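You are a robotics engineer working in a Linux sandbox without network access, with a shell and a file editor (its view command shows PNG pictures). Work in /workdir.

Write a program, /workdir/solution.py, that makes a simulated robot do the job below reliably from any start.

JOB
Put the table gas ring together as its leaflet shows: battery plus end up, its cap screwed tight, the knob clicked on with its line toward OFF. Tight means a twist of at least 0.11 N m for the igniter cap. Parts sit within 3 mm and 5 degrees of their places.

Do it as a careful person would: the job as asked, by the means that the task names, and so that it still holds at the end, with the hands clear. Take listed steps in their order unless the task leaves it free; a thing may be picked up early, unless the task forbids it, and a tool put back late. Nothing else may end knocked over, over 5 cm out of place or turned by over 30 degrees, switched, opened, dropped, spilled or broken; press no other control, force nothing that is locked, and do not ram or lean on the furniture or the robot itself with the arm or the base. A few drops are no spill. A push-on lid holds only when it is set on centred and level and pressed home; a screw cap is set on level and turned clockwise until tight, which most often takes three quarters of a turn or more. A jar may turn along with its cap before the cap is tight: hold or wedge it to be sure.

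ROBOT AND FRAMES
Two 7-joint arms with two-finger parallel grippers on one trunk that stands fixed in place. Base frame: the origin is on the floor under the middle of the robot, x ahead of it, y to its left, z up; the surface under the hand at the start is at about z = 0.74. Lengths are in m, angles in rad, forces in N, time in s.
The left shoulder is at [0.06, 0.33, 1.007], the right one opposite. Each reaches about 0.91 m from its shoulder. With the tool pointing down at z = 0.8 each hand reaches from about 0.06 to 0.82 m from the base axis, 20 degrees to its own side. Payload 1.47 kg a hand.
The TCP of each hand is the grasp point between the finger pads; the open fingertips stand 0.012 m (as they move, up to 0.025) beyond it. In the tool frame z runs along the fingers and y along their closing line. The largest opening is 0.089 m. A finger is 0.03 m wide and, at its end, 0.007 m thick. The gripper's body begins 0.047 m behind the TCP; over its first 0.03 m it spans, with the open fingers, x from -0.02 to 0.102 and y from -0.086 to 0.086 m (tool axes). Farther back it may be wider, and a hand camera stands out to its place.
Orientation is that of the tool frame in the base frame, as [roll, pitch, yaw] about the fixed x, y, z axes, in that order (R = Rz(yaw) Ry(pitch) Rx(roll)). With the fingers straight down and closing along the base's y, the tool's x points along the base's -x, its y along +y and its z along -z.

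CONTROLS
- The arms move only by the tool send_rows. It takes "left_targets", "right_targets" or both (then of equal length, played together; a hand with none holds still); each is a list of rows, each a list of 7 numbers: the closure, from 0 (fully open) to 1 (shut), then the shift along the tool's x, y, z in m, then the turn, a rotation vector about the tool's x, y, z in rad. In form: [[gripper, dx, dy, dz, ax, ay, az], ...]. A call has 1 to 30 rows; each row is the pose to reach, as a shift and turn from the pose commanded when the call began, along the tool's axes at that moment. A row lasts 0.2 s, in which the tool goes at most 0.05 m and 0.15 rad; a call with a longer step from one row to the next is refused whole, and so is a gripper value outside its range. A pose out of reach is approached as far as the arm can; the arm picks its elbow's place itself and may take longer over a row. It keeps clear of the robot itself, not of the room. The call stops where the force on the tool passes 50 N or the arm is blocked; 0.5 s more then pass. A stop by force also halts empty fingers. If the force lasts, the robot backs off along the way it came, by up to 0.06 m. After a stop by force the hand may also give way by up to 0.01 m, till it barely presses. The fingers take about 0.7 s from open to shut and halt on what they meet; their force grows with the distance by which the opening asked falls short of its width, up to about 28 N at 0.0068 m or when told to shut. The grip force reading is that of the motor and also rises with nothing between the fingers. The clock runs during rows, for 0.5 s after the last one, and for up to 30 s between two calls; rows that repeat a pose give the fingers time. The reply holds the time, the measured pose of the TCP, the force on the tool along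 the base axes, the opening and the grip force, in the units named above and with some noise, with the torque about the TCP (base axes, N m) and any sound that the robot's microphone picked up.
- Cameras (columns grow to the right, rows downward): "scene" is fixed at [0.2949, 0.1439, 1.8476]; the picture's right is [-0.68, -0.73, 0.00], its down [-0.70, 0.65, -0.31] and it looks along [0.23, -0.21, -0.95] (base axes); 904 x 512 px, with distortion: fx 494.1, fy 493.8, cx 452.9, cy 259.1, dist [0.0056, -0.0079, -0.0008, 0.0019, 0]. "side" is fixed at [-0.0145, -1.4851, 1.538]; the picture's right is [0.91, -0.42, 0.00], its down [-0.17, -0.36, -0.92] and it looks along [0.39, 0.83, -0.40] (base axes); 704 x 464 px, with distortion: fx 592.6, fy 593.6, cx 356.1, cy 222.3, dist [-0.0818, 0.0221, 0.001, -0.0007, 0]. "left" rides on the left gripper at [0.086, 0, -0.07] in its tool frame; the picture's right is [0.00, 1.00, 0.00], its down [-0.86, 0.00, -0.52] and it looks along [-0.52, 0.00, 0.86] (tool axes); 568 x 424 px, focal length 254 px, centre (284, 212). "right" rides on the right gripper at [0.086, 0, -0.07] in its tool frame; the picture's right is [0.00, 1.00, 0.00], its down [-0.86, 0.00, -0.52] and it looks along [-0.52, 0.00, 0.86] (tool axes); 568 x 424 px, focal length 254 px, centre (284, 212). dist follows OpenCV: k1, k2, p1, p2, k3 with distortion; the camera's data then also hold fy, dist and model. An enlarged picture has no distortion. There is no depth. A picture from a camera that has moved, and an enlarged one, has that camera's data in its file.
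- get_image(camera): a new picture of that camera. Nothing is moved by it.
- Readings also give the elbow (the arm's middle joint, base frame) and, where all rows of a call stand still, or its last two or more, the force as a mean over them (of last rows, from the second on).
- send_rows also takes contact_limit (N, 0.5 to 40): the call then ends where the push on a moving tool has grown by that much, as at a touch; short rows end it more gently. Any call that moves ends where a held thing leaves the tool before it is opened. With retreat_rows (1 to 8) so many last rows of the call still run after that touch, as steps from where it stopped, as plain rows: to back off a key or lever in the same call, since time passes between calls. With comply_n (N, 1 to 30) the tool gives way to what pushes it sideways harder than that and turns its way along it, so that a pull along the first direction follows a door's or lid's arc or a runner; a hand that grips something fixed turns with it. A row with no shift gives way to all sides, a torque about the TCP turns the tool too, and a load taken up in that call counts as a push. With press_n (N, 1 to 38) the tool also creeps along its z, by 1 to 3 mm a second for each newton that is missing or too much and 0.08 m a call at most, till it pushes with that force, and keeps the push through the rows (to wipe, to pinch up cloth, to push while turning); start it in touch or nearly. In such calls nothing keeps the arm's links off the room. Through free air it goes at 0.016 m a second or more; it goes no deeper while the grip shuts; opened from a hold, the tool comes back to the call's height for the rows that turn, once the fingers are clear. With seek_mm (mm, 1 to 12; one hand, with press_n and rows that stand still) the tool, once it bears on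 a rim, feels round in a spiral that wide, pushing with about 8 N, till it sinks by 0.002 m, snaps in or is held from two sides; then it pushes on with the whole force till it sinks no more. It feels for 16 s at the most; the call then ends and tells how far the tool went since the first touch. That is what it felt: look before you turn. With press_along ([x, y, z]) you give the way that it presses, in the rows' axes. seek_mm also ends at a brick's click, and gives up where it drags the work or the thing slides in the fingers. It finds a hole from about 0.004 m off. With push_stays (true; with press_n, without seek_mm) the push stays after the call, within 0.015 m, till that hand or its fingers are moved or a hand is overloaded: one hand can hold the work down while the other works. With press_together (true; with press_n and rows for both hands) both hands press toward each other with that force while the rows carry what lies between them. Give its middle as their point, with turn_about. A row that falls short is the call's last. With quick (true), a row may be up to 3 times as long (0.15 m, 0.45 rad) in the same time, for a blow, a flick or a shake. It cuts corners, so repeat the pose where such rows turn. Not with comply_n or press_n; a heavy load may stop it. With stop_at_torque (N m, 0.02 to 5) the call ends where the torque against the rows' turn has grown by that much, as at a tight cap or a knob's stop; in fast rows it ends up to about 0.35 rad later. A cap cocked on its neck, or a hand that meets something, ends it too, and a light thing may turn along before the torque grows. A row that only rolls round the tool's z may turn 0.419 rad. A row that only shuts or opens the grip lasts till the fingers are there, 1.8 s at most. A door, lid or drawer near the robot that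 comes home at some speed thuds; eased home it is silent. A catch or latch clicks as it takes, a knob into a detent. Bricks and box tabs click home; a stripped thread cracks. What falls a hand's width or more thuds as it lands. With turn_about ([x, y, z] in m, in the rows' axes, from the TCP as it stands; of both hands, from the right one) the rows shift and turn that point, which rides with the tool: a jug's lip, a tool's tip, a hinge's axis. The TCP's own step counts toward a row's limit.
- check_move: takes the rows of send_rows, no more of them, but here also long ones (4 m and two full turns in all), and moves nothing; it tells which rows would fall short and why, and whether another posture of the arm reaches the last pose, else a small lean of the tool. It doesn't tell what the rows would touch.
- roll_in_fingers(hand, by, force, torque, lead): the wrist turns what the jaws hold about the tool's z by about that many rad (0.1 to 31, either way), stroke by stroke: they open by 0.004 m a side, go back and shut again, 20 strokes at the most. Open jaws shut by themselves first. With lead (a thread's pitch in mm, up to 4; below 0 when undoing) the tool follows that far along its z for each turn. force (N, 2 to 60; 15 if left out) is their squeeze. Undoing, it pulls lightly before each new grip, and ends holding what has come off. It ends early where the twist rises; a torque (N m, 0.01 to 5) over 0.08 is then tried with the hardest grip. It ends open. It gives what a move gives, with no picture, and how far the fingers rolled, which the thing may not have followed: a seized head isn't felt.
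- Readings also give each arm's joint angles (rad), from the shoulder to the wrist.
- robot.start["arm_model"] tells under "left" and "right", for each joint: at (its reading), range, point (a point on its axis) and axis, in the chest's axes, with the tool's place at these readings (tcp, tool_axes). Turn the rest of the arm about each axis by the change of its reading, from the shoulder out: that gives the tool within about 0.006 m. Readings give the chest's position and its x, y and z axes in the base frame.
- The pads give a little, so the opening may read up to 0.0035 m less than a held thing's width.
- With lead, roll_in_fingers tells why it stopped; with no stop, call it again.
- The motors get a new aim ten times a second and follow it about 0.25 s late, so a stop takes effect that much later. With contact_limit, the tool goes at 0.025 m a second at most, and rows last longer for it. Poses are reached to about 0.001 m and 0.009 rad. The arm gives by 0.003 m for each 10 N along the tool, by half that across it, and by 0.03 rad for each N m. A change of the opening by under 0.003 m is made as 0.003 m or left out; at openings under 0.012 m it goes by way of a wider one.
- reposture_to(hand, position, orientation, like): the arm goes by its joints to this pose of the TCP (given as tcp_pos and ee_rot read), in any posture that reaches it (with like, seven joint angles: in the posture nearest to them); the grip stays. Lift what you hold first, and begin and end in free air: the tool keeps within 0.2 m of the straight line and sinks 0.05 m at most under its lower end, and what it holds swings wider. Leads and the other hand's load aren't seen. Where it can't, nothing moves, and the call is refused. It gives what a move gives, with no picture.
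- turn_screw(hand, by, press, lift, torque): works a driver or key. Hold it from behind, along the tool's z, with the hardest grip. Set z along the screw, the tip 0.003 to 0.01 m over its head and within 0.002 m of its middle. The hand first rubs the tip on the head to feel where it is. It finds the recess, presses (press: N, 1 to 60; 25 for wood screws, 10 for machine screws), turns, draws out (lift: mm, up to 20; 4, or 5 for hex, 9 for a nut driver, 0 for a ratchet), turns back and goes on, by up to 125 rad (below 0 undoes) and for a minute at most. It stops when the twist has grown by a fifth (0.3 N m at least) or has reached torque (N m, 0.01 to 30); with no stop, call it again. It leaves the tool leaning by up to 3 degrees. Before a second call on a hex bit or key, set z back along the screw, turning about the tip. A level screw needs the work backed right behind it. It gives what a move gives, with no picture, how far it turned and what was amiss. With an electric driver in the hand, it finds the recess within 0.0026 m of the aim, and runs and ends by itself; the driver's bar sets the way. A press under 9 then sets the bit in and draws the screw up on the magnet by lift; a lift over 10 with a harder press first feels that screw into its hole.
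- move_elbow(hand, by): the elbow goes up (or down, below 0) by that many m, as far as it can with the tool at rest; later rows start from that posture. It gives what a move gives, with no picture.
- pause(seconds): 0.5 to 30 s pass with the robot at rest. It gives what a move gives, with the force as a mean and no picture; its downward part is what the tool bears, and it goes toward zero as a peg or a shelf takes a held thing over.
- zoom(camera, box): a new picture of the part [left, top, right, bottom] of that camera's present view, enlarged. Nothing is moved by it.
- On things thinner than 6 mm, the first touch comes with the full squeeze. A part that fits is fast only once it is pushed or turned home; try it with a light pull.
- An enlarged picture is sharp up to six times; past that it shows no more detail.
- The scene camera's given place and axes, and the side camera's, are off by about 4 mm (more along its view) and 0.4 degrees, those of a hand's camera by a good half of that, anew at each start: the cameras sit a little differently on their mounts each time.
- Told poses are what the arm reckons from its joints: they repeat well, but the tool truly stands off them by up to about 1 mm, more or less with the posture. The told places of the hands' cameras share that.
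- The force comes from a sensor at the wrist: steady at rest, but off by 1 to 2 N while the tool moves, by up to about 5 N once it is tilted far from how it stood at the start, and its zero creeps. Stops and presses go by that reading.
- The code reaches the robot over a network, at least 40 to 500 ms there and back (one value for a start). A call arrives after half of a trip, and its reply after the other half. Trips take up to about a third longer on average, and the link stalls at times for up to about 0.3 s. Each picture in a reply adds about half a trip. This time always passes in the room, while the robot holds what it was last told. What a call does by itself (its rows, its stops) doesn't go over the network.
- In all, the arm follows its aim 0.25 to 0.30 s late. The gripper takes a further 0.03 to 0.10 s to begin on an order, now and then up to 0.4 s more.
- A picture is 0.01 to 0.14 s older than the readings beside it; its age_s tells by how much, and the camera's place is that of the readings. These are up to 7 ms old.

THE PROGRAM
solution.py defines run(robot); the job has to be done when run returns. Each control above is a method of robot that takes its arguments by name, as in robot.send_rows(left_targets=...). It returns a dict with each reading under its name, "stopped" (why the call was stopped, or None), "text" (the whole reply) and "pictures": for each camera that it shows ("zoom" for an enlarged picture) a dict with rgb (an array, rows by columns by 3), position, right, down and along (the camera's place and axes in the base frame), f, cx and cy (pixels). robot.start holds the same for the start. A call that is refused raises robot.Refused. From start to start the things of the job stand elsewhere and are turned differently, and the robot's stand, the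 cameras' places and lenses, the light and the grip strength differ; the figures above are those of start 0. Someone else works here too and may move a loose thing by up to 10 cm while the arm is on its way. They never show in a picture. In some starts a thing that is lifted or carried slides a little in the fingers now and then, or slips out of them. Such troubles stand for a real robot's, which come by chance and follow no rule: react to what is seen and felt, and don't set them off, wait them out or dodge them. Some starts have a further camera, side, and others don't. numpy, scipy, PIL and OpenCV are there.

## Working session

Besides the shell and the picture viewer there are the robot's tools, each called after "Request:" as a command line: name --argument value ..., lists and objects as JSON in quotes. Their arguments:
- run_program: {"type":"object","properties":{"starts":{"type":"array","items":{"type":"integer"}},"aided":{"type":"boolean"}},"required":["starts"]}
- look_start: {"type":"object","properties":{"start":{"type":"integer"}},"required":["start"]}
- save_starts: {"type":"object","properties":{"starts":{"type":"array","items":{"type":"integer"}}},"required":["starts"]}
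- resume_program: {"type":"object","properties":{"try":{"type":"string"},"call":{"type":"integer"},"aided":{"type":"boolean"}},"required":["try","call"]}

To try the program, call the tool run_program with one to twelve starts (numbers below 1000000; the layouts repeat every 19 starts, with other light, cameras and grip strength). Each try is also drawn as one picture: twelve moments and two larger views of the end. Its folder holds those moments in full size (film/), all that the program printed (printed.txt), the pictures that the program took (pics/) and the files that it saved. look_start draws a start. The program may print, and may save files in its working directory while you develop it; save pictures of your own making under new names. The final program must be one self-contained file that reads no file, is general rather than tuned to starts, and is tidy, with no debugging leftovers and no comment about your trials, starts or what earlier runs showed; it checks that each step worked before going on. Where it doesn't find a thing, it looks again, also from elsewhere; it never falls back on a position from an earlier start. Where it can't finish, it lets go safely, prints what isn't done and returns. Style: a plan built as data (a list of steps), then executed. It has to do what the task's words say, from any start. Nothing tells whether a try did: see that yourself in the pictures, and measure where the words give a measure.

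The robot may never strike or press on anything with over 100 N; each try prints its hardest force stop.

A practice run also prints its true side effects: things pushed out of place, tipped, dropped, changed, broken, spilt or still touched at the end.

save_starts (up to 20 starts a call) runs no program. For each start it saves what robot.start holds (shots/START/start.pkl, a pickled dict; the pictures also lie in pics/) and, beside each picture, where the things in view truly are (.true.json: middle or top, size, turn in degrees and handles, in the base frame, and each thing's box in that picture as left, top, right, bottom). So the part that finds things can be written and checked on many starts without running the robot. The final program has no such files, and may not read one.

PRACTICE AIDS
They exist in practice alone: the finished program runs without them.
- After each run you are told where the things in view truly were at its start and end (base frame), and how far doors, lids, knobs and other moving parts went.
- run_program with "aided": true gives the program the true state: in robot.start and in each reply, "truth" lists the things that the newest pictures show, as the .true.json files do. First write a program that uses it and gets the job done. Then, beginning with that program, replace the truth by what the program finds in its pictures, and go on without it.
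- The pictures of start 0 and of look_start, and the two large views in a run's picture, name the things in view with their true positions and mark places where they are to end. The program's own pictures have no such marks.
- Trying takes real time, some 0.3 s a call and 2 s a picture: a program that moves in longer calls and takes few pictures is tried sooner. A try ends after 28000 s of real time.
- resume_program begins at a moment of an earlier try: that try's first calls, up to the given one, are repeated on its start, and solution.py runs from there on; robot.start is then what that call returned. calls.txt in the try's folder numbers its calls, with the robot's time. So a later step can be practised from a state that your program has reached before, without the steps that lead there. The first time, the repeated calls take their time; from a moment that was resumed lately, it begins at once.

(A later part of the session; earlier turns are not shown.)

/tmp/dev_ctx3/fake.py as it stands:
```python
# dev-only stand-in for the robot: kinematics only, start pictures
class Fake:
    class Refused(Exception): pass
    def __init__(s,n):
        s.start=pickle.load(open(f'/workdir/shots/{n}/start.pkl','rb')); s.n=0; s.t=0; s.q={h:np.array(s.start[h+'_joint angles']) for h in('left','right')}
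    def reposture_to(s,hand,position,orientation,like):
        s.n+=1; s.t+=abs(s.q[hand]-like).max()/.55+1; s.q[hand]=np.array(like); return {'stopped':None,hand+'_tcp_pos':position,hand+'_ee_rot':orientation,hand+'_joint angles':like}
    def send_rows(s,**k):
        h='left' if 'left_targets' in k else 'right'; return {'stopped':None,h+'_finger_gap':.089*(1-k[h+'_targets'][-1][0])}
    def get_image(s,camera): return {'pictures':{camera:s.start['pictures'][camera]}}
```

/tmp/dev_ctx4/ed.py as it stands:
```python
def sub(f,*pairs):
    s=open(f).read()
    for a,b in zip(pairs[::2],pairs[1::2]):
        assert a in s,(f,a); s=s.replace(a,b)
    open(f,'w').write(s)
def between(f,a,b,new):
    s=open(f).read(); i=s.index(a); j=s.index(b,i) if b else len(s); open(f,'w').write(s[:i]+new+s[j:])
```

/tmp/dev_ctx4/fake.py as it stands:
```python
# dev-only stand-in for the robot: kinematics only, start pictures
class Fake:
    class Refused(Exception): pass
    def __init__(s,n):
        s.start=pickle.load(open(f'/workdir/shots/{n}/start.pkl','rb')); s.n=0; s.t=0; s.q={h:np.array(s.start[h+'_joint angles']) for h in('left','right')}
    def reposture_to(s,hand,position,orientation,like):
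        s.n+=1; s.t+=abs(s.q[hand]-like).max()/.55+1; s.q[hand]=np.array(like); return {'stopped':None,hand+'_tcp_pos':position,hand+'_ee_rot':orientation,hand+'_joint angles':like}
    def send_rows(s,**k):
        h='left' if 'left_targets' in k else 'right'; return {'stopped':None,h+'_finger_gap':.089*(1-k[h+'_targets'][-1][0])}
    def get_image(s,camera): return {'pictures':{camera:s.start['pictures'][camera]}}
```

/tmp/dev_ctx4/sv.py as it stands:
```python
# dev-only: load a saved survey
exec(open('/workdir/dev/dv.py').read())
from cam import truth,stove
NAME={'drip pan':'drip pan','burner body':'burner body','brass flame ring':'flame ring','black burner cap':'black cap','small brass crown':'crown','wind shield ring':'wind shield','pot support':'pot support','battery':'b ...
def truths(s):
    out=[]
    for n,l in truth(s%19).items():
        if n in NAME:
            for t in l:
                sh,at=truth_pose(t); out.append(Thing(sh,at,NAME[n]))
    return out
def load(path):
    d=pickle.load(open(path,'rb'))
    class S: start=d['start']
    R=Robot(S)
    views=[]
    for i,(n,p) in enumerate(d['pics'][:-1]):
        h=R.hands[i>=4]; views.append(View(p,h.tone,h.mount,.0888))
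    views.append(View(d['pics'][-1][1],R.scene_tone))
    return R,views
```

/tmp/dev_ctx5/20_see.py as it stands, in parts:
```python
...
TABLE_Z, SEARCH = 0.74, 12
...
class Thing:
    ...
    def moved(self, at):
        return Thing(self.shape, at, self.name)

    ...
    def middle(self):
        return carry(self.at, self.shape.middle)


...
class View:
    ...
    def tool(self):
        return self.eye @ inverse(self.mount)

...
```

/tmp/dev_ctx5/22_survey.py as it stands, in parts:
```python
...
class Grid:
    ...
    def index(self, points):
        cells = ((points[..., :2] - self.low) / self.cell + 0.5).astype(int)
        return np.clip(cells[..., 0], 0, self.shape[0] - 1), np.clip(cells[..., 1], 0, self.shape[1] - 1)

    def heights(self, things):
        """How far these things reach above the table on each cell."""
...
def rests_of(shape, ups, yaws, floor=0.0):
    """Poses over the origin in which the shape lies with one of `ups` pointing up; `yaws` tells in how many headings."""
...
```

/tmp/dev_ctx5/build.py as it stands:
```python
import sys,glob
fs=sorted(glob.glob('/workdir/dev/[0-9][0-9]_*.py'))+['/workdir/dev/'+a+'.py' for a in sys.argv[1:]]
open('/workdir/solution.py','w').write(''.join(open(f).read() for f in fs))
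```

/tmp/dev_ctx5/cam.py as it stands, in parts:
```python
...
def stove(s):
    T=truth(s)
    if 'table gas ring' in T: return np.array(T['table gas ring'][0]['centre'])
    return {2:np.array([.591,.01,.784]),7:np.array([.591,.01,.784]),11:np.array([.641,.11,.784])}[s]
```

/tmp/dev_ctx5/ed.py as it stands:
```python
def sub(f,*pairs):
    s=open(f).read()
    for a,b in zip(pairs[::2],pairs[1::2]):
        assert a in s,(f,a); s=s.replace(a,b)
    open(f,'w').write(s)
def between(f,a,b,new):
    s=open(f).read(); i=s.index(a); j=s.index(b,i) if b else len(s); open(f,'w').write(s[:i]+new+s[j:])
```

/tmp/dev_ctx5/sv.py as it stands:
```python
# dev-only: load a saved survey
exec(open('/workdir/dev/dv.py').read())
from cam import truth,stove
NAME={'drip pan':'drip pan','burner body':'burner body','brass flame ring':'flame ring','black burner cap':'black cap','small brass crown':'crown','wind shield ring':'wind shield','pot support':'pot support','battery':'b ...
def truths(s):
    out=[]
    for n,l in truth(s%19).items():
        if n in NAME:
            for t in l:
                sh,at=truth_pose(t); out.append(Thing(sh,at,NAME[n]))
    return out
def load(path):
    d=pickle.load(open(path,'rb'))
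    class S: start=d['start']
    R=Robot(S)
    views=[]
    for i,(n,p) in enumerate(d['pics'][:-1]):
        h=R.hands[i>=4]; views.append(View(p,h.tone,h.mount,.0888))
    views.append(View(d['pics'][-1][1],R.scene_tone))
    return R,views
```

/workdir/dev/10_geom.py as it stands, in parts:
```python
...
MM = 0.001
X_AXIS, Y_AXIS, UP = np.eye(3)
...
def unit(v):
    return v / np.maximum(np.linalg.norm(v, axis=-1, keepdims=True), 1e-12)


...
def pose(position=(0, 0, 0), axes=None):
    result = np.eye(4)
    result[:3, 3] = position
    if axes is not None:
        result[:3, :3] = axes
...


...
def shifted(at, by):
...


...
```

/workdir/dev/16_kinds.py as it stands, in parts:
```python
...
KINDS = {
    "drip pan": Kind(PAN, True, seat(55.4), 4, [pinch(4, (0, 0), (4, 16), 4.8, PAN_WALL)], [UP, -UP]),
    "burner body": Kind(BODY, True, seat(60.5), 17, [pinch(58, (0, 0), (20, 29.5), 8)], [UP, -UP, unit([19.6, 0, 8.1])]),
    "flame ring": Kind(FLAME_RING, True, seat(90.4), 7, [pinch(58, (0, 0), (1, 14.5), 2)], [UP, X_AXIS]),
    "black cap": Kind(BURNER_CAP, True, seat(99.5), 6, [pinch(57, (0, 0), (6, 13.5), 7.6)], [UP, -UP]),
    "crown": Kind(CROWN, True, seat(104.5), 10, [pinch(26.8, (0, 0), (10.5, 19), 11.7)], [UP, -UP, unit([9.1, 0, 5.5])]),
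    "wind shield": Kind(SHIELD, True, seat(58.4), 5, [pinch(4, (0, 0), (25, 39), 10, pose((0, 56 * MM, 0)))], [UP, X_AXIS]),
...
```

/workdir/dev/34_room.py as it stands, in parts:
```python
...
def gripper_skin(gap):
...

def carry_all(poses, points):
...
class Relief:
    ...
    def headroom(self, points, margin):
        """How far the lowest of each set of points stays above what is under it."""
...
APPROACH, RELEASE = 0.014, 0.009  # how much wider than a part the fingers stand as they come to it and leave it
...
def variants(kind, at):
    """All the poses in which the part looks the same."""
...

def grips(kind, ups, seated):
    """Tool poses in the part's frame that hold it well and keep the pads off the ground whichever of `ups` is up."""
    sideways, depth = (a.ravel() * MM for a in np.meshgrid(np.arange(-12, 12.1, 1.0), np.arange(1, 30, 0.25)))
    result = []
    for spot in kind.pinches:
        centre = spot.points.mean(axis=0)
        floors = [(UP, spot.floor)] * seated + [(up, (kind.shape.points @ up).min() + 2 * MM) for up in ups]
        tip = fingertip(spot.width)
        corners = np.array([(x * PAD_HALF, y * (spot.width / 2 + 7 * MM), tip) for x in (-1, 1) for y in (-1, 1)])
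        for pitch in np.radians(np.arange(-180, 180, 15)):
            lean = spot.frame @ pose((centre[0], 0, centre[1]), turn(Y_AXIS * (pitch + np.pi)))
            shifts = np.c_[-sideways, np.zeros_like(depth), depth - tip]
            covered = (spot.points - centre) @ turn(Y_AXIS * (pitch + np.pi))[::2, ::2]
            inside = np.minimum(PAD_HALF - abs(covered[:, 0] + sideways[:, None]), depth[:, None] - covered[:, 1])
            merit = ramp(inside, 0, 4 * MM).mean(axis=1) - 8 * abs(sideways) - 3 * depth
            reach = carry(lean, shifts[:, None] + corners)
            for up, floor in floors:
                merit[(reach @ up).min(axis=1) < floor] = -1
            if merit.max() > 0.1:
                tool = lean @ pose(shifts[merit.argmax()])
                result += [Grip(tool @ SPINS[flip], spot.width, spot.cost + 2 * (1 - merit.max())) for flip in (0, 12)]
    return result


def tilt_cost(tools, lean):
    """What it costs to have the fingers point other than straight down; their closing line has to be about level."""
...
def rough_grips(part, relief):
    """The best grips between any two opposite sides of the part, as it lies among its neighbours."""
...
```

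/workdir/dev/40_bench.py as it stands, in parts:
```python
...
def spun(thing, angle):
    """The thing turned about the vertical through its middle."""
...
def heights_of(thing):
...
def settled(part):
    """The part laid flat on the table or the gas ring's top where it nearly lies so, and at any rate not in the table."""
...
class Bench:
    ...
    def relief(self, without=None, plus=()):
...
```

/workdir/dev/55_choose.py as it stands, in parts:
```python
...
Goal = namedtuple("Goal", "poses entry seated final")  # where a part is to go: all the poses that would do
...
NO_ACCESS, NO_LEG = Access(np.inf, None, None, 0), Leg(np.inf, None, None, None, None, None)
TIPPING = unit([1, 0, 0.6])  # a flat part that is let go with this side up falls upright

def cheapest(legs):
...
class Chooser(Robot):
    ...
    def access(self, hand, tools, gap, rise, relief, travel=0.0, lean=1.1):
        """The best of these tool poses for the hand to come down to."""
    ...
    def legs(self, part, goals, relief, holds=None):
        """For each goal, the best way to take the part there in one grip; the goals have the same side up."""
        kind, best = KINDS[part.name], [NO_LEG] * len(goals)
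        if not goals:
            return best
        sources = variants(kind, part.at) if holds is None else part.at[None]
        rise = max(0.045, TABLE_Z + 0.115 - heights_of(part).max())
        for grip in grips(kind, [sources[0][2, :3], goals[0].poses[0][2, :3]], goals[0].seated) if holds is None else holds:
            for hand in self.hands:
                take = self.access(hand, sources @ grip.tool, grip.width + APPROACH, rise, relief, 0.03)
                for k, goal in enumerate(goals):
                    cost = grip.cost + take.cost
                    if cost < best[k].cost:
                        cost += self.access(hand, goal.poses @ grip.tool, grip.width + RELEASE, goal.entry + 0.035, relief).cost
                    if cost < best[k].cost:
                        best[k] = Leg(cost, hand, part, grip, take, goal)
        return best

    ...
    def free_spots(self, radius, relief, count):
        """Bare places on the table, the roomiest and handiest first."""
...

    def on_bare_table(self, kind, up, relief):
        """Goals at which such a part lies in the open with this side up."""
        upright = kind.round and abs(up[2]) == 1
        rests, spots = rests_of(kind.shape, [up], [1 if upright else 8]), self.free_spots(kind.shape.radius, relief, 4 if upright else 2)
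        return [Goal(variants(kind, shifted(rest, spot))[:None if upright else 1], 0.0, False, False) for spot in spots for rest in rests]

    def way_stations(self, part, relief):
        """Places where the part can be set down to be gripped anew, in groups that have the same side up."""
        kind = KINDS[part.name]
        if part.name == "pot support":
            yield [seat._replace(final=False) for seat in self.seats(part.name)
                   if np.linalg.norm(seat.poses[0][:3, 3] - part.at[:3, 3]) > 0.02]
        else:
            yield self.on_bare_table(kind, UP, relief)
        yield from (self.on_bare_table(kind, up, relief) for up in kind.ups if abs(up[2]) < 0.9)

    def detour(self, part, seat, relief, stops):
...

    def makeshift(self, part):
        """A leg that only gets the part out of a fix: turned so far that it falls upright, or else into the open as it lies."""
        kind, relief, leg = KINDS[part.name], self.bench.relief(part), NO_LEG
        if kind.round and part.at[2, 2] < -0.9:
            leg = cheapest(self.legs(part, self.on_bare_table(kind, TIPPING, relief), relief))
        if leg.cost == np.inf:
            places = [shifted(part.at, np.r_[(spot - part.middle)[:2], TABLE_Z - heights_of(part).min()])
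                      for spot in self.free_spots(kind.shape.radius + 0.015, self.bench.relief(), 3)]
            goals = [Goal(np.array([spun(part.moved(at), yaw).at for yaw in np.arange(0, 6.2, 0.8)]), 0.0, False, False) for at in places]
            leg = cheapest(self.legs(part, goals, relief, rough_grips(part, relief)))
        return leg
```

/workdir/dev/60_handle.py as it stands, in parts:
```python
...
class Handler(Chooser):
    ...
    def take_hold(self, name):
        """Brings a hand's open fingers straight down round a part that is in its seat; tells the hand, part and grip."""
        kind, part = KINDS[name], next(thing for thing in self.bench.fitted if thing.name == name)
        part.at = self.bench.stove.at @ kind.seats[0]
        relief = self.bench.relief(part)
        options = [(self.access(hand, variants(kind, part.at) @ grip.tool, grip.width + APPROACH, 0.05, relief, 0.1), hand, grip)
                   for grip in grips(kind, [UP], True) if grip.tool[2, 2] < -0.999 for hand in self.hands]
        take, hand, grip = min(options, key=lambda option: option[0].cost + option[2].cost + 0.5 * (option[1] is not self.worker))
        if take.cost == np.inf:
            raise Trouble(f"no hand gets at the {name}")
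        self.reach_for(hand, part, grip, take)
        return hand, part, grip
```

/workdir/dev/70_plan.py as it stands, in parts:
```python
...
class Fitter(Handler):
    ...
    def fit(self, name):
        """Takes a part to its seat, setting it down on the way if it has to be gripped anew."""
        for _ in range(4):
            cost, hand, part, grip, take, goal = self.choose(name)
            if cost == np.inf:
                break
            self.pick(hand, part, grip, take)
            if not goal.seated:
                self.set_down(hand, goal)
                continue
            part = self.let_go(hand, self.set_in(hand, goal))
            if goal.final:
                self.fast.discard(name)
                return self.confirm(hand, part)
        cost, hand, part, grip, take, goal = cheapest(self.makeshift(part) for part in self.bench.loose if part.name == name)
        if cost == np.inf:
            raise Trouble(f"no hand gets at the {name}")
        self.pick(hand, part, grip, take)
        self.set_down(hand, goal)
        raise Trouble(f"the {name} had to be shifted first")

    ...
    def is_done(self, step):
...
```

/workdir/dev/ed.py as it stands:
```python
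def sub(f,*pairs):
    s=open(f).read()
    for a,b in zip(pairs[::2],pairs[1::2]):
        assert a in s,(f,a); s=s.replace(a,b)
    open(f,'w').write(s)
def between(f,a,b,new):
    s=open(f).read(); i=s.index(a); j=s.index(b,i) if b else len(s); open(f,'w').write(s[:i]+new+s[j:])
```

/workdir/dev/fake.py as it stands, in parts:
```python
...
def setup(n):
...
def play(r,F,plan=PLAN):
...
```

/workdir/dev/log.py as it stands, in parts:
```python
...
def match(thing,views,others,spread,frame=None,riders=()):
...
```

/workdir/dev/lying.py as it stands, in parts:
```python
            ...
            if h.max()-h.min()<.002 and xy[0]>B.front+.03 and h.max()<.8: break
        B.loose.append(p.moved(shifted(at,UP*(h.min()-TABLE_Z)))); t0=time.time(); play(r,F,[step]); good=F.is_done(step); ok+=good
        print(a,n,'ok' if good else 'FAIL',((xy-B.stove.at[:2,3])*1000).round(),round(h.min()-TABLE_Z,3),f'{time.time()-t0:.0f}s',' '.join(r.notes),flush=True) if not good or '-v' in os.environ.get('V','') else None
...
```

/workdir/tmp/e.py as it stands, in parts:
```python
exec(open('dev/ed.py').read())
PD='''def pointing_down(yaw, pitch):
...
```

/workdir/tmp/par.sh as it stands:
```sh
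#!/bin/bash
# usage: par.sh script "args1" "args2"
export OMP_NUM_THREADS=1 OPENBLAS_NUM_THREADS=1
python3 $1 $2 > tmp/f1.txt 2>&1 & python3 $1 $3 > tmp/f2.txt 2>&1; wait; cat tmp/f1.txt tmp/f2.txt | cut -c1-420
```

```bash
cd /workdir && python3 - <<'EOF'
exec(open('dev/ed.py').read())
sub('dev/lying.py',"t0=time.time(); play(r,F,[step]); good","t0=time.time(); [play(r,F,[step]) for _ in range(3) if not F.is_done(step)]; good",
"        B.loose.append(p.moved(","""        if i%2 and h.min()<.745:
            raw=np.maximum(B.clutter,rel.GRID.heights(B.things)); raw=cv2.morphologyEx(raw,cv2.MORPH_CLOSE,np.ones((3,3))); d=np.r_[unit(B.stove.middle[:2]-xy+rng.normal(0,.05,2))*.001,0]
            for k in range(250):
                if raw[rel.GRID.index(pts+d*k)].max()>0: at=shifted(at,d*(k-1)); xy=at[:2,3]; break
        B.loose.append(p.moved(""")
EOF
time tmp/par.sh dev/lying.py "batt:2:10 crown:2:6 crown:1:4 black:1:6 black:0:4 flame:0:4" "knob:5:6 knob:7:4 knob:1:4 igni:0:8 igni:2:4 supp:1:8" | cut -c1-250
```

```text
Still running in the background as job /tmp/bash_jobs.1000/4a2dca384380 (pid 5995).
```

```bash
cat /tmp/bash_jobs.1000/4a2dca384380/stdout /tmp/bash_jobs.1000/4a2dca384380/stderr
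```

```text
batt:2:10 battery 10 / 10
crown:2:6 4 FAIL [ 318. -226.] 0.0 4s none !!crown: no hand gets at the crown none !!crown: no hand gets at the crown none !!crown: no hand gets at the crown
crown:2:6 crown 5 / 6
crown:1:4 8 FAIL [ -38. -106.] 0.055 16s none !!crown: the crown had to be shifted first none !!crown: the crown had to be shifted first none !!crown: the crown had to be shifted first
crown:1:4 9 FAIL [ -25. -175.] 0.0 17s none !!crown: the crown had to be shifted first none !!crown: the crown had to be shifted first none !!crown: the crown had to be shifted first
crown:1:4 9 FAIL [-123. -404.] 0.0 23s none !!crown: the crown had to be shifted first none !!crown: the crown had to be shifted first none !!crown: the crown had to be shifted first
crown:1:4 4 FAIL [ 308. -228.] 0.0 5s none !!crown: no hand gets at the crown none !!crown: no hand gets at the crown none !!crown: no hand gets at the crown
crown:1:4 crown 0 / 4
black:1:6 8 FAIL [-156.   79.] 0.0 17s none !!black cap: the black cap had to be shifted first none !!black cap: the black cap had to be shifted first none !!black cap: the black cap had to be shifted first
black:1:6 9 FAIL [-102. -189.] 0.0 17s none !!black cap: the black cap had to be shifted first none !!black cap: the black cap had to be shifted first none !!black cap: the black cap had to be shifted first
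black:1:6 12 FAIL [ 171. -229.] 0.0 15s none !!black cap: the black cap had to be shifted first none !!black cap: the black cap had to be shifted first none !!black cap: the black cap had to be shifted first
black:1:6 9 FAIL [ -48. -190.] 0.0 16s none !!black cap: the black cap had to be shifted first none !!black cap: the black cap had to be shifted first none !!black cap: the black cap had to be shifted first
black:1:6 6 FAIL [-184.   24.] 0.0 15s none !!black cap: the black cap had to be shifted first none !!black cap: the black cap had to be shifted first none !!black cap: the black cap had to be shifted first
black:1:6 12 FAIL [ 132. -263.] 0.0 14s none !!black cap: the black cap had to be shifted first none !!black cap: the black cap had to be shifted first none !!black cap: the black cap had to be shifted first
black:1:6 black cap 0 / 6
black:0:4 black cap 4 / 4
flame:0:4 flame ring 4 / 4
knob:5:6 knob 6 / 6
knob:7:4 knob 4 / 4
knob:1:4 knob 4 / 4
igni:0:8 igniter cap 8 / 8
igni:2:4 igniter cap 4 / 4
supp:1:8 11 FAIL [ -86. -184.] 0.0 6s none !!pot support: no hand gets at the pot support none !!pot support: no hand gets at the pot support none !!pot support: no hand gets at the pot support
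supp:1:8 pot support 7 / 8

real	12m44.234s
user	18m59.158s
sys	0m1.861s
```

```bash
cd /workdir && cat > tmp/e.py <<'EOF'
exec(open('dev/ed.py').read())
sub('dev/55_choose.py','''        sources = variants(kind, part.at) if holds is None else part.at[None]
''','''        sources = variants(kind, part.at)
''','''        if kind.round and part.at[2, 2] < -0.9:
            leg = cheapest(self.legs(part, self.on_bare_table(kind, TIPPING, relief), relief))
''','''        part.at = variants(kind, part.at)[0]
        if kind.round and part.at[2, 2] < -0.9:
            goals = [goal._replace(poses=pose(UP * 0.012) @ goal.poses) for goal in self.on_bare_table(kind, TIPPING, relief)]
            leg = cheapest(self.legs(part, goals, relief, grips(kind, [-UP], False)))
''','a flat part that is let go with this side up falls upright','a flat part that is let go just over the table with this side up falls upright')
EOF
python3 tmp/e.py; time V=-v tmp/par.sh dev/lying.py "crown:1:3 body:1:2" "black:1:3 body:2:2" | cut -c1-250
```

```text
crown:1:3 8 ok [ -38. -106.] 0.055 10s none !!crown: the crown had to be shifted first crow*:r3.9/30 crow:l0.9/0
crown:1:3 9 FAIL [ -25. -175.] 0.0 26s none !!crown: the crown had to be shifted first none !!crown: the crown had to be shifted first none !!crown: the crown had to be shifted first
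crown:1:3 9 FAIL [-123. -404.] 0.0 31s none !!crown: the crown had to be shifted first none !!crown: the crown had to be shifted first none !!crown: the crown had to be shifted first
crown:1:3 crown 1 / 3
body:1:2 8 FAIL [ -42. -226.] 0.0 33s none !!burner body: the burner body had to be shifted first none !!burner body: the burner body had to be shifted first none !!burner body: the burner body had to be shifted first
body:1:2 9 FAIL [-111. -187.] 0.0 35s none !!burner body: the burner body had to be shifted first none !!burner body: the burner body had to be shifted first none !!burner body: the burner body had to be shifted first
body:1:2 burner body 0 / 2
black:1:3 8 FAIL [-156.   79.] 0.0 23s none !!black cap: the black cap had to be shifted first none !!black cap: the black cap had to be shifted first none !!black cap: the black cap had to be shifted first
black:1:3 9 FAIL [-102. -189.] 0.0 24s none !!black cap: the black cap had to be shifted first none !!black cap: the black cap had to be shifted first none !!black cap: the black cap had to be shifted first
black:1:3 12 FAIL [ 171. -229.] 0.0 21s none !!black cap: the black cap had to be shifted first none !!black cap: the black cap had to be shifted first none !!black cap: the black cap had to be shifted first
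black:1:3 black cap 0 / 3
body:2:2 8 ok [ -42. -226.] 0.0 1s body:r2.1/22
body:2:2 9 ok [-111. -168.] 0.0 1s body:r2.3/37
body:2:2 burner body 2 / 2
real	2m25.639s
user	3m44.139s
sys	0m0.773s
```

```bash
cd /workdir && cat > tmp/g.py <<'EOF'
exec(open('/workdir/dev/fake.py').read())
r,F=setup(8); B=F.bench; B.loose=[]; rel=B.relief()
for name in('black cap','crown','burner body'):
    k=KINDS[name]; at=shifted(rests_of(k.shape,[-UP],[1])[0],(.38,-.2,TABLE_Z)); src=variants(k,at)
    goals=[g._replace(poses=pose(UP*.012)@g.poses) for g in F.on_bare_table(k,TIPPING,rel)]; G=np.concatenate([g.poses for g in goals])
    for g in grips(k,[-UP],False):
        if .3<g.tool[2,2]<.8 and g.tool[0,2]<0:
            t=src@g.tool; u=G@g.tool; hr=lambda t,gap:rel.headroom(carry_all(t,gripper_skin(gap)),2).max().round(4)
            print(name,g.tool[:3,2].round(2),round(g.cost,1),'take',tilt_cost(t,1.1).min().round(1),hr(t,g.width+APPROACH),[round(F.access(h,t,g.width+APPROACH,.1,rel).cost,1) for h in F.hands],'goal',tilt_cost(u,1.1).min().round(1),hr(u,g.width+RELEASE),[round(F.access(h,u,g.width+RELEASE,.035,rel).cost,1) for h in F.hands])
EOF
python3 tmp/g.py
```

```text
black cap [-0.87  0.    0.5 ] 1.5 take 2.1 -0.0386 [inf, inf] goal 2.2 0.0151 [np.float64(2.3), np.float64(2.3)]
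black cap [-0.87  0.    0.5 ] 1.5 take 2.1 0.0036 [np.float64(2.2), np.float64(2.3)] goal 2.2 -0.0284 [inf, inf]
black cap [-0.71  0.    0.71] 1.4 take 1.4 -0.0062 [inf, inf] goal inf -0.0053 [inf, inf]
black cap [-0.71  0.    0.71] 1.4 take 1.4 0.0044 [np.float64(1.4), np.float64(1.5)] goal inf -0.0601 [inf, inf]
crown [-0.87  0.    0.5 ] 0.8 take 2.1 -0.0368 [inf, inf] goal 2.2 0.0017 [np.float64(2.2), np.float64(2.3)]
crown [-0.87  0.    0.5 ] 0.8 take 2.1 0.0026 [np.float64(2.2), np.float64(2.3)] goal 2.2 -0.0395 [inf, inf]
crown [-0.71  0.    0.71] 0.8 take 1.4 -0.0037 [inf, inf] goal inf -0.0164 [inf, inf]
crown [-0.71  0.    0.71] 0.8 take 1.4 0.0029 [np.float64(1.4), np.float64(1.5)] goal inf -0.0712 [inf, inf]
burner body [-0.87  0.    0.5 ] 0.2 take 2.1 -0.0386 [inf, inf] goal 2.2 0.0215 [np.float64(2.2), np.float64(2.3)]
burner body [-0.87  0.    0.5 ] 0.2 take 2.1 0.0038 [np.float64(2.2), np.float64(2.3)] goal 2.2 -0.0222 [inf, inf]
burner body [-0.71  0.    0.71] 0.2 take 1.4 -0.0062 [inf, inf] goal inf 0.0015 [inf, inf]
burner body [-0.71  0.    0.71] 0.2 take 1.4 0.0045 [np.float64(1.4), np.float64(1.5)] goal inf -0.0533 [inf, inf]
```

```bash
cd /workdir && cat > tmp/e.py <<'EOF'
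exec(open('dev/ed.py').read())
sub('dev/55_choose.py','''TIPPING = unit([1, 0, 0.6])  # a flat part that is let go just over the table with this side up falls upright
''','')
s=open('dev/55_choose.py').read()
s=s[:s.index('    def makeshift(self')]+'''    def way_out(self, part):
        """A leg that only takes the part into the open, the way up that it is."""
        relief, part.at = self.bench.relief(part), variants(KINDS[part.name], part.at)[0]
        places = [shifted(part.at, np.r_[(spot - part.middle)[:2], TABLE_Z - heights_of(part).min()])
                  for spot in self.free_spots(part.shape.radius + 0.015, self.bench.relief(), 3)]
        goals = [Goal(np.array([spun(part.moved(at), yaw).at for yaw in np.arange(0, 6.2, 0.8)]), 0.0, False, False) for at in places]
        return cheapest(self.legs(part, goals, relief, rough_grips(part, relief)))
'''
open('dev/55_choose.py','w').write(s)
sub('dev/70_plan.py','self.makeshift(part)','self.way_out(part)','had to be shifted first','had to be taken into the open first')
sub('dev/16_kinds.py','[UP, -UP, unit([19.6, 0, 8.1])]','[UP, -UP, unit([19.6, 0, 8.1]), X_AXIS]','(6, 13.5), 7.6)], [UP, -UP]','(6, 13.5), 7.6)], [UP, -UP, X_AXIS]',
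'[UP, -UP, unit([9.1, 0, 5.5])]','[UP, -UP, X_AXIS, unit([9.1, 0, 5.5])]')
EOF
python3 tmp/e.py; time V=-v tmp/par.sh dev/lying.py "crown:1:3 body:1:2" "black:1:3 crown:2:2 crown:3:2" | cut -c1-250
```

```text
crown:1:3 8 FAIL [ -38. -106.] 0.055 24s none !!crown: the crown had to be taken into the open first none !!crown: the crown had to be taken into the open first none !!crown: the crown had to be taken into the open first
crown:1:3 9 FAIL [ -25. -175.] 0.0 27s none !!crown: the crown had to be taken into the open first none !!crown: the crown had to be taken into the open first none !!crown: the crown had to be taken into the open first
crown:1:3 9 FAIL [-123. -404.] 0.0 30s none !!crown: the crown had to be taken into the open first none !!crown: the crown had to be taken into the open first none !!crown: the crown had to be taken into the open first
crown:1:3 crown 0 / 3
body:1:2 8 ok [ -42. -226.] 0.0 9s body*:r6.4/60 body:l2.9/45
body:1:2 9 ok [-111. -187.] 0.0 6s body*:r7.6/60 body:r3.5/30
body:1:2 burner body 2 / 2
black:1:3 8 ok [-156.   79.] 0.0 23s cap*:r10.0/60 cap*:r5.3/30 cap:l1.6/0
black:1:3 9 FAIL [-102. -189.] 0.0 39s none !!black cap: the black cap had to be taken into the open first none !!black cap: the black cap had to be taken into the open first none !!black cap: the black cap had to be taken into the open first
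black:1:3 12 ok [ 171. -229.] 0.0 8s cap*:r11.0/60 (high 1.14) cap*:l4.7/33 cap:l1.0/0
black:1:3 black cap 2 / 3
crown:2:2 8 ok [ -38. -106.] 0.055 42s none !!crown: the crown had to be taken into the open first crow*:l5.3/0 crow*:r5.2/30 crow:l1.4/0
crown:2:2 9 ok [ -18. -166.] 0.0 10s none !!crown: the crown had to be taken into the open first crow*:l5.1/60 crow:l1.1/0
crown:2:2 crown 2 / 2
crown:3:2 8 ok [ -38. -106.] 0.055 5s none !!crown: the crown had to be taken into the open first crow:l3.2/13
crown:3:2 9 ok [ -19. -167.] 0.0 3s none !!crown: the crown had to be taken into the open first crow:r3.5/18
crown:3:2 crown 2 / 2
real	2m24.533s
user	4m7.779s
sys	0m0.745s
```

```bash
cd /workdir && cat > tmp/e.py <<'EOF'
exec(open('dev/ed.py').read())
sub('dev/34_room.py','''def grips(kind, ups, seated):
    """Tool poses in the part's frame that hold it well and keep the pads off the ground whichever of `ups` is up."""
''','''def grips(kind, grounds, seated):
    """Tool poses in the part's frame that hold it well and keep the pads off these grounds (each a way up and a level)."""
''','[(up, (kind.shape.points @ up).min() + 2 * MM) for up in ups]','[(up, level + 2 * MM) for up, level in grounds]')
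sub('dev/55_choose.py','''        for grip in grips(kind, [sources[0][2, :3], goals[0].poses[0][2, :3]], goals[0].seated) if holds is None else holds:
''','''        grounds = [(at[2, :3], level - at[2, 3]) for at, level in ((sources[0], heights_of(part).min()), (goals[0].poses[0], TABLE_Z))]
        for grip in grips(kind, grounds, goals[0].seated) if holds is None else holds:
''','''    def on_bare_table(self, kind, up, relief):
        """Goals at which such a part lies in the open with this side up."""
''','''    def on_bare_table(self, kind, up, relief, lift=0.0):
        """Goals at which such a part lies in the open with this side up, or hangs just over that place."""
''','rests_of(kind.shape, [up], [1 if upright else 8]), self','rests_of(kind.shape, [up], [1 if upright else 8], lift), self',
'''        yield from (self.on_bare_table(kind, up, relief) for up in kind.ups if abs(up[2]) < 0.9)
''','''        for lift in (0.0, 8 * MM) if part.at[2, 2] < -0.5 else (0.0,):
            yield from (self.on_bare_table(kind, up, relief, lift) for up in kind.ups if abs(up[2]) < 0.9)
''')
sub('dev/60_handle.py','grips(kind, [UP], True)','grips(kind, [], True)')
EOF
python3 tmp/e.py; time V=-v tmp/par.sh dev/lying.py "crown:1:4" "black:1:2 knob:5:3" | cut -c1-250
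```

```text
crown:1:4 8 ok [ -38. -106.] 0.055 26s crow*:r8.7/60 crow:l4.4/45
crown:1:4 9 ok [ -25. -175.] 0.0 16s none !!crown: the crown had to be taken into the open first crow*:r9.7/60 crow:l4.3/45
crown:1:4 9 ok [-123. -404.] 0.0 12s crow*:r9.4/60 crow:l4.3/45
crown:1:4 4 FAIL [ 308. -228.] 0.0 6s none !!crown: no hand gets at the crown none !!crown: no hand gets at the crown none !!crown: no hand gets at the crown
crown:1:4 crown 3 / 4
black:1:2 8 ok [-156.   79.] 0.0 25s cap*:r10.0/60 cap*:r5.3/30 cap:l1.6/0
black:1:2 9 FAIL [-102. -189.] 0.0 58s none !!black cap: the black cap had to be taken into the open first none !!black cap: the black cap had to be taken into the open first none !!black cap: the black cap had to be taken into the open first
black:1:2 black cap 1 / 2
knob:5:3 8 ok [ -10. -141.] 0.055 77s knob*:l9.5/1 knob*:r6.1/29 knob:l0.6/0
knob:5:3 9 ok [ -94. -179.] 0.0 37s none !!knob: the knob had to be taken into the open first knob*:r9.2/1 knob*:r6.1/29 knob:l0.6/0
knob:5:3 4 ok [ -77. -302.] 0.0 23s knob*:l9.1/28 knob*:r6.2/29 knob:l0.6/0
knob:5:3 knob 3 / 3
real	3m51.540s
user	4m55.859s
sys	0m0.738s
```

```bash
cd /workdir
cat > tmp/sum.sh <<'EOF'
#!/bin/bash
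for d in "$@"; do echo "== $d"; grep -E "DROP |TROUBLE|STOCK|LEG|REFUSED" runs/$d/log.txt | python3 -c "
import sys,re
last='';out=[]
for l in sys.stdin:
    l=l.strip()
    if 'LEG' in l and 'none' not in l:
        m=re.match(r'\[(\d+)\] LEG (.*) (left|right) (\S+) tilt (\d+) w (\S+) (\w+)',l); last=m[2][:7]; out.append(f'{m[2]}{\"*\"*(m[7]!=\"final\")}:{m[3][0]}{m[4]}/{m[5]}/w{float(m[6])*1000:.0f}'); continue
    if 'STOCK' in l: l=l[:l.index('fitted')+9]+' '+' '.join(re.findall(last+r' \[[^]]*\] \S+',l) if last else [])
    print(*out,l[:150]); out=[]
print(*out)"; done
EOF
tmp/par.sh dev/fake.py "4 14" "13 18" | cut -c1-420; python3 dev/build.py log batt,igni,knob batt,igni,knob lift,lift,way
```

```text
4 30s t556 wall-0.002 room0.017 pan:l1.5/10 body:l0.2/0 ring:r1.1/0 cap:r1.4/0 (ball2 0.017 repo) crow:r1.9/14 shie:l2.2/15 supp:l1.5/18 supp:r0.7/3 supp:r0.4/3 supp:r0.3/3 batt:l0.7/0 cap:r4.6/30 (high 1.00) knob:r1.1/0
14 39s t537 wall-0.004 room0.021 pan:l1.4/10 body:l0.1/0 ring:r1.2/0 cap:r1.0/0 crow:r0.9/0 shie:l3.0/15 supp:r1.3/18 supp:r0.6/3 supp:r0.3/3 supp:r0.4/3 batt:r0.3/0 cap*:l4.3/14 cap:r3.5/45 knob:r3.1/15
13 38s t524 wall-0.012 room0.034 pan:l1.8/10 body:l0.3/0 ring:r1.7/0 cap:r1.3/0 crow:r1.0/0 shie:l1.8/0 supp:l0.4/3 supp:l0.4/3 supp:r0.6/3 supp:r0.3/3 batt:r0.5/0 cap*:l4.4/14 cap:l3.4/45 knob:l0.6/0
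18 25s t546 wall0.000 room0.043 pan:l1.3/10 body:l0.1/0 ring:r1.6/0 cap:l1.0/0 crow:r1.9/14 shie:l1.4/0 supp:l1.5/18 supp:l2.3/32 supp:r2.6/32 supp:r0.6/3 batt:r0.2/0 cap:l3.6/45 knob:l0.6/0
```

```bash
cd /workdir && ls dev && wc -l dev/*.py && cat tmp/sum.sh
```

```text
10_geom.py
15_parts.py
16_kinds.py
17_gripper.py
20_see.py
22_survey.py
30_chain.py
32_hand.py
34_room.py
40_bench.py
50_work.py
55_choose.py
60_handle.py
70_plan.py
build.py
cam.py
drop.py
dv.py
e1.py
e2.py
e3.py
e4.py
e5.py
e6.py
ed.py
fake.py
fitdev.py
kin0.py
lib0.py
log.py
lying.py
mont.py
rv.py
sv.py
t1.py
t2.py
t3.py
tr.py
   154 dev/10_geom.py
    49 dev/15_parts.py
    35 dev/16_kinds.py
    38 dev/17_gripper.py
   243 dev/20_see.py
   185 dev/22_survey.py
    81 dev/30_chain.py
   107 dev/32_hand.py
   214 dev/34_room.py
   233 dev/40_bench.py
   131 dev/50_work.py
   119 dev/55_choose.py
   192 dev/60_handle.py
   167 dev/70_plan.py
     8 dev/build.py
    22 dev/cam.py
    27 dev/drop.py
    17 dev/dv.py
    17 dev/e1.py
    39 dev/e2.py
    42 dev/e3.py
    46 dev/e4.py
    34 dev/e5.py
     8 dev/e6.py
     7 dev/ed.py
    86 dev/fake.py
    61 dev/fitdev.py
    22 dev/kin0.py
    47 dev/lib0.py
    74 dev/log.py
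    26 dev/lying.py
    15 dev/mont.py
    22 dev/rv.py
    20 dev/sv.py
     5 dev/t1.py
    14 dev/t2.py
    14 dev/t3.py
    15 dev/tr.py
  2636 total
#!/bin/bash
for d in "$@"; do echo "== $d"; grep -E "DROP |TROUBLE|STOCK|LEG|REFUSED" runs/$d/log.txt | python3 -c "
import sys,re
last='';out=[]
for l in sys.stdin:
    l=l.strip()
    if 'LEG' in l and 'none' not in l:
        m=re.match(r'\[(\d+)\] LEG (.*) (left|right) (\S+) tilt (\d+) w (\S+) (\w+)',l); last=m[2][:7]; out.append(f'{m[2]}{\"*\"*(m[7]!=\"final\")}:{m[3][0]}{m[4]}/{m[5]}/w{float(m[6])*1000:.0f}'); continue
    if 'STOCK' in l: l=l[:l.index('fitted')+9]+' '+' '.join(re.findall(last+r' \[[^]]*\] \S+',l) if last else [])
    print(*out,l[:150]); out=[]
print(*out)"; done
```

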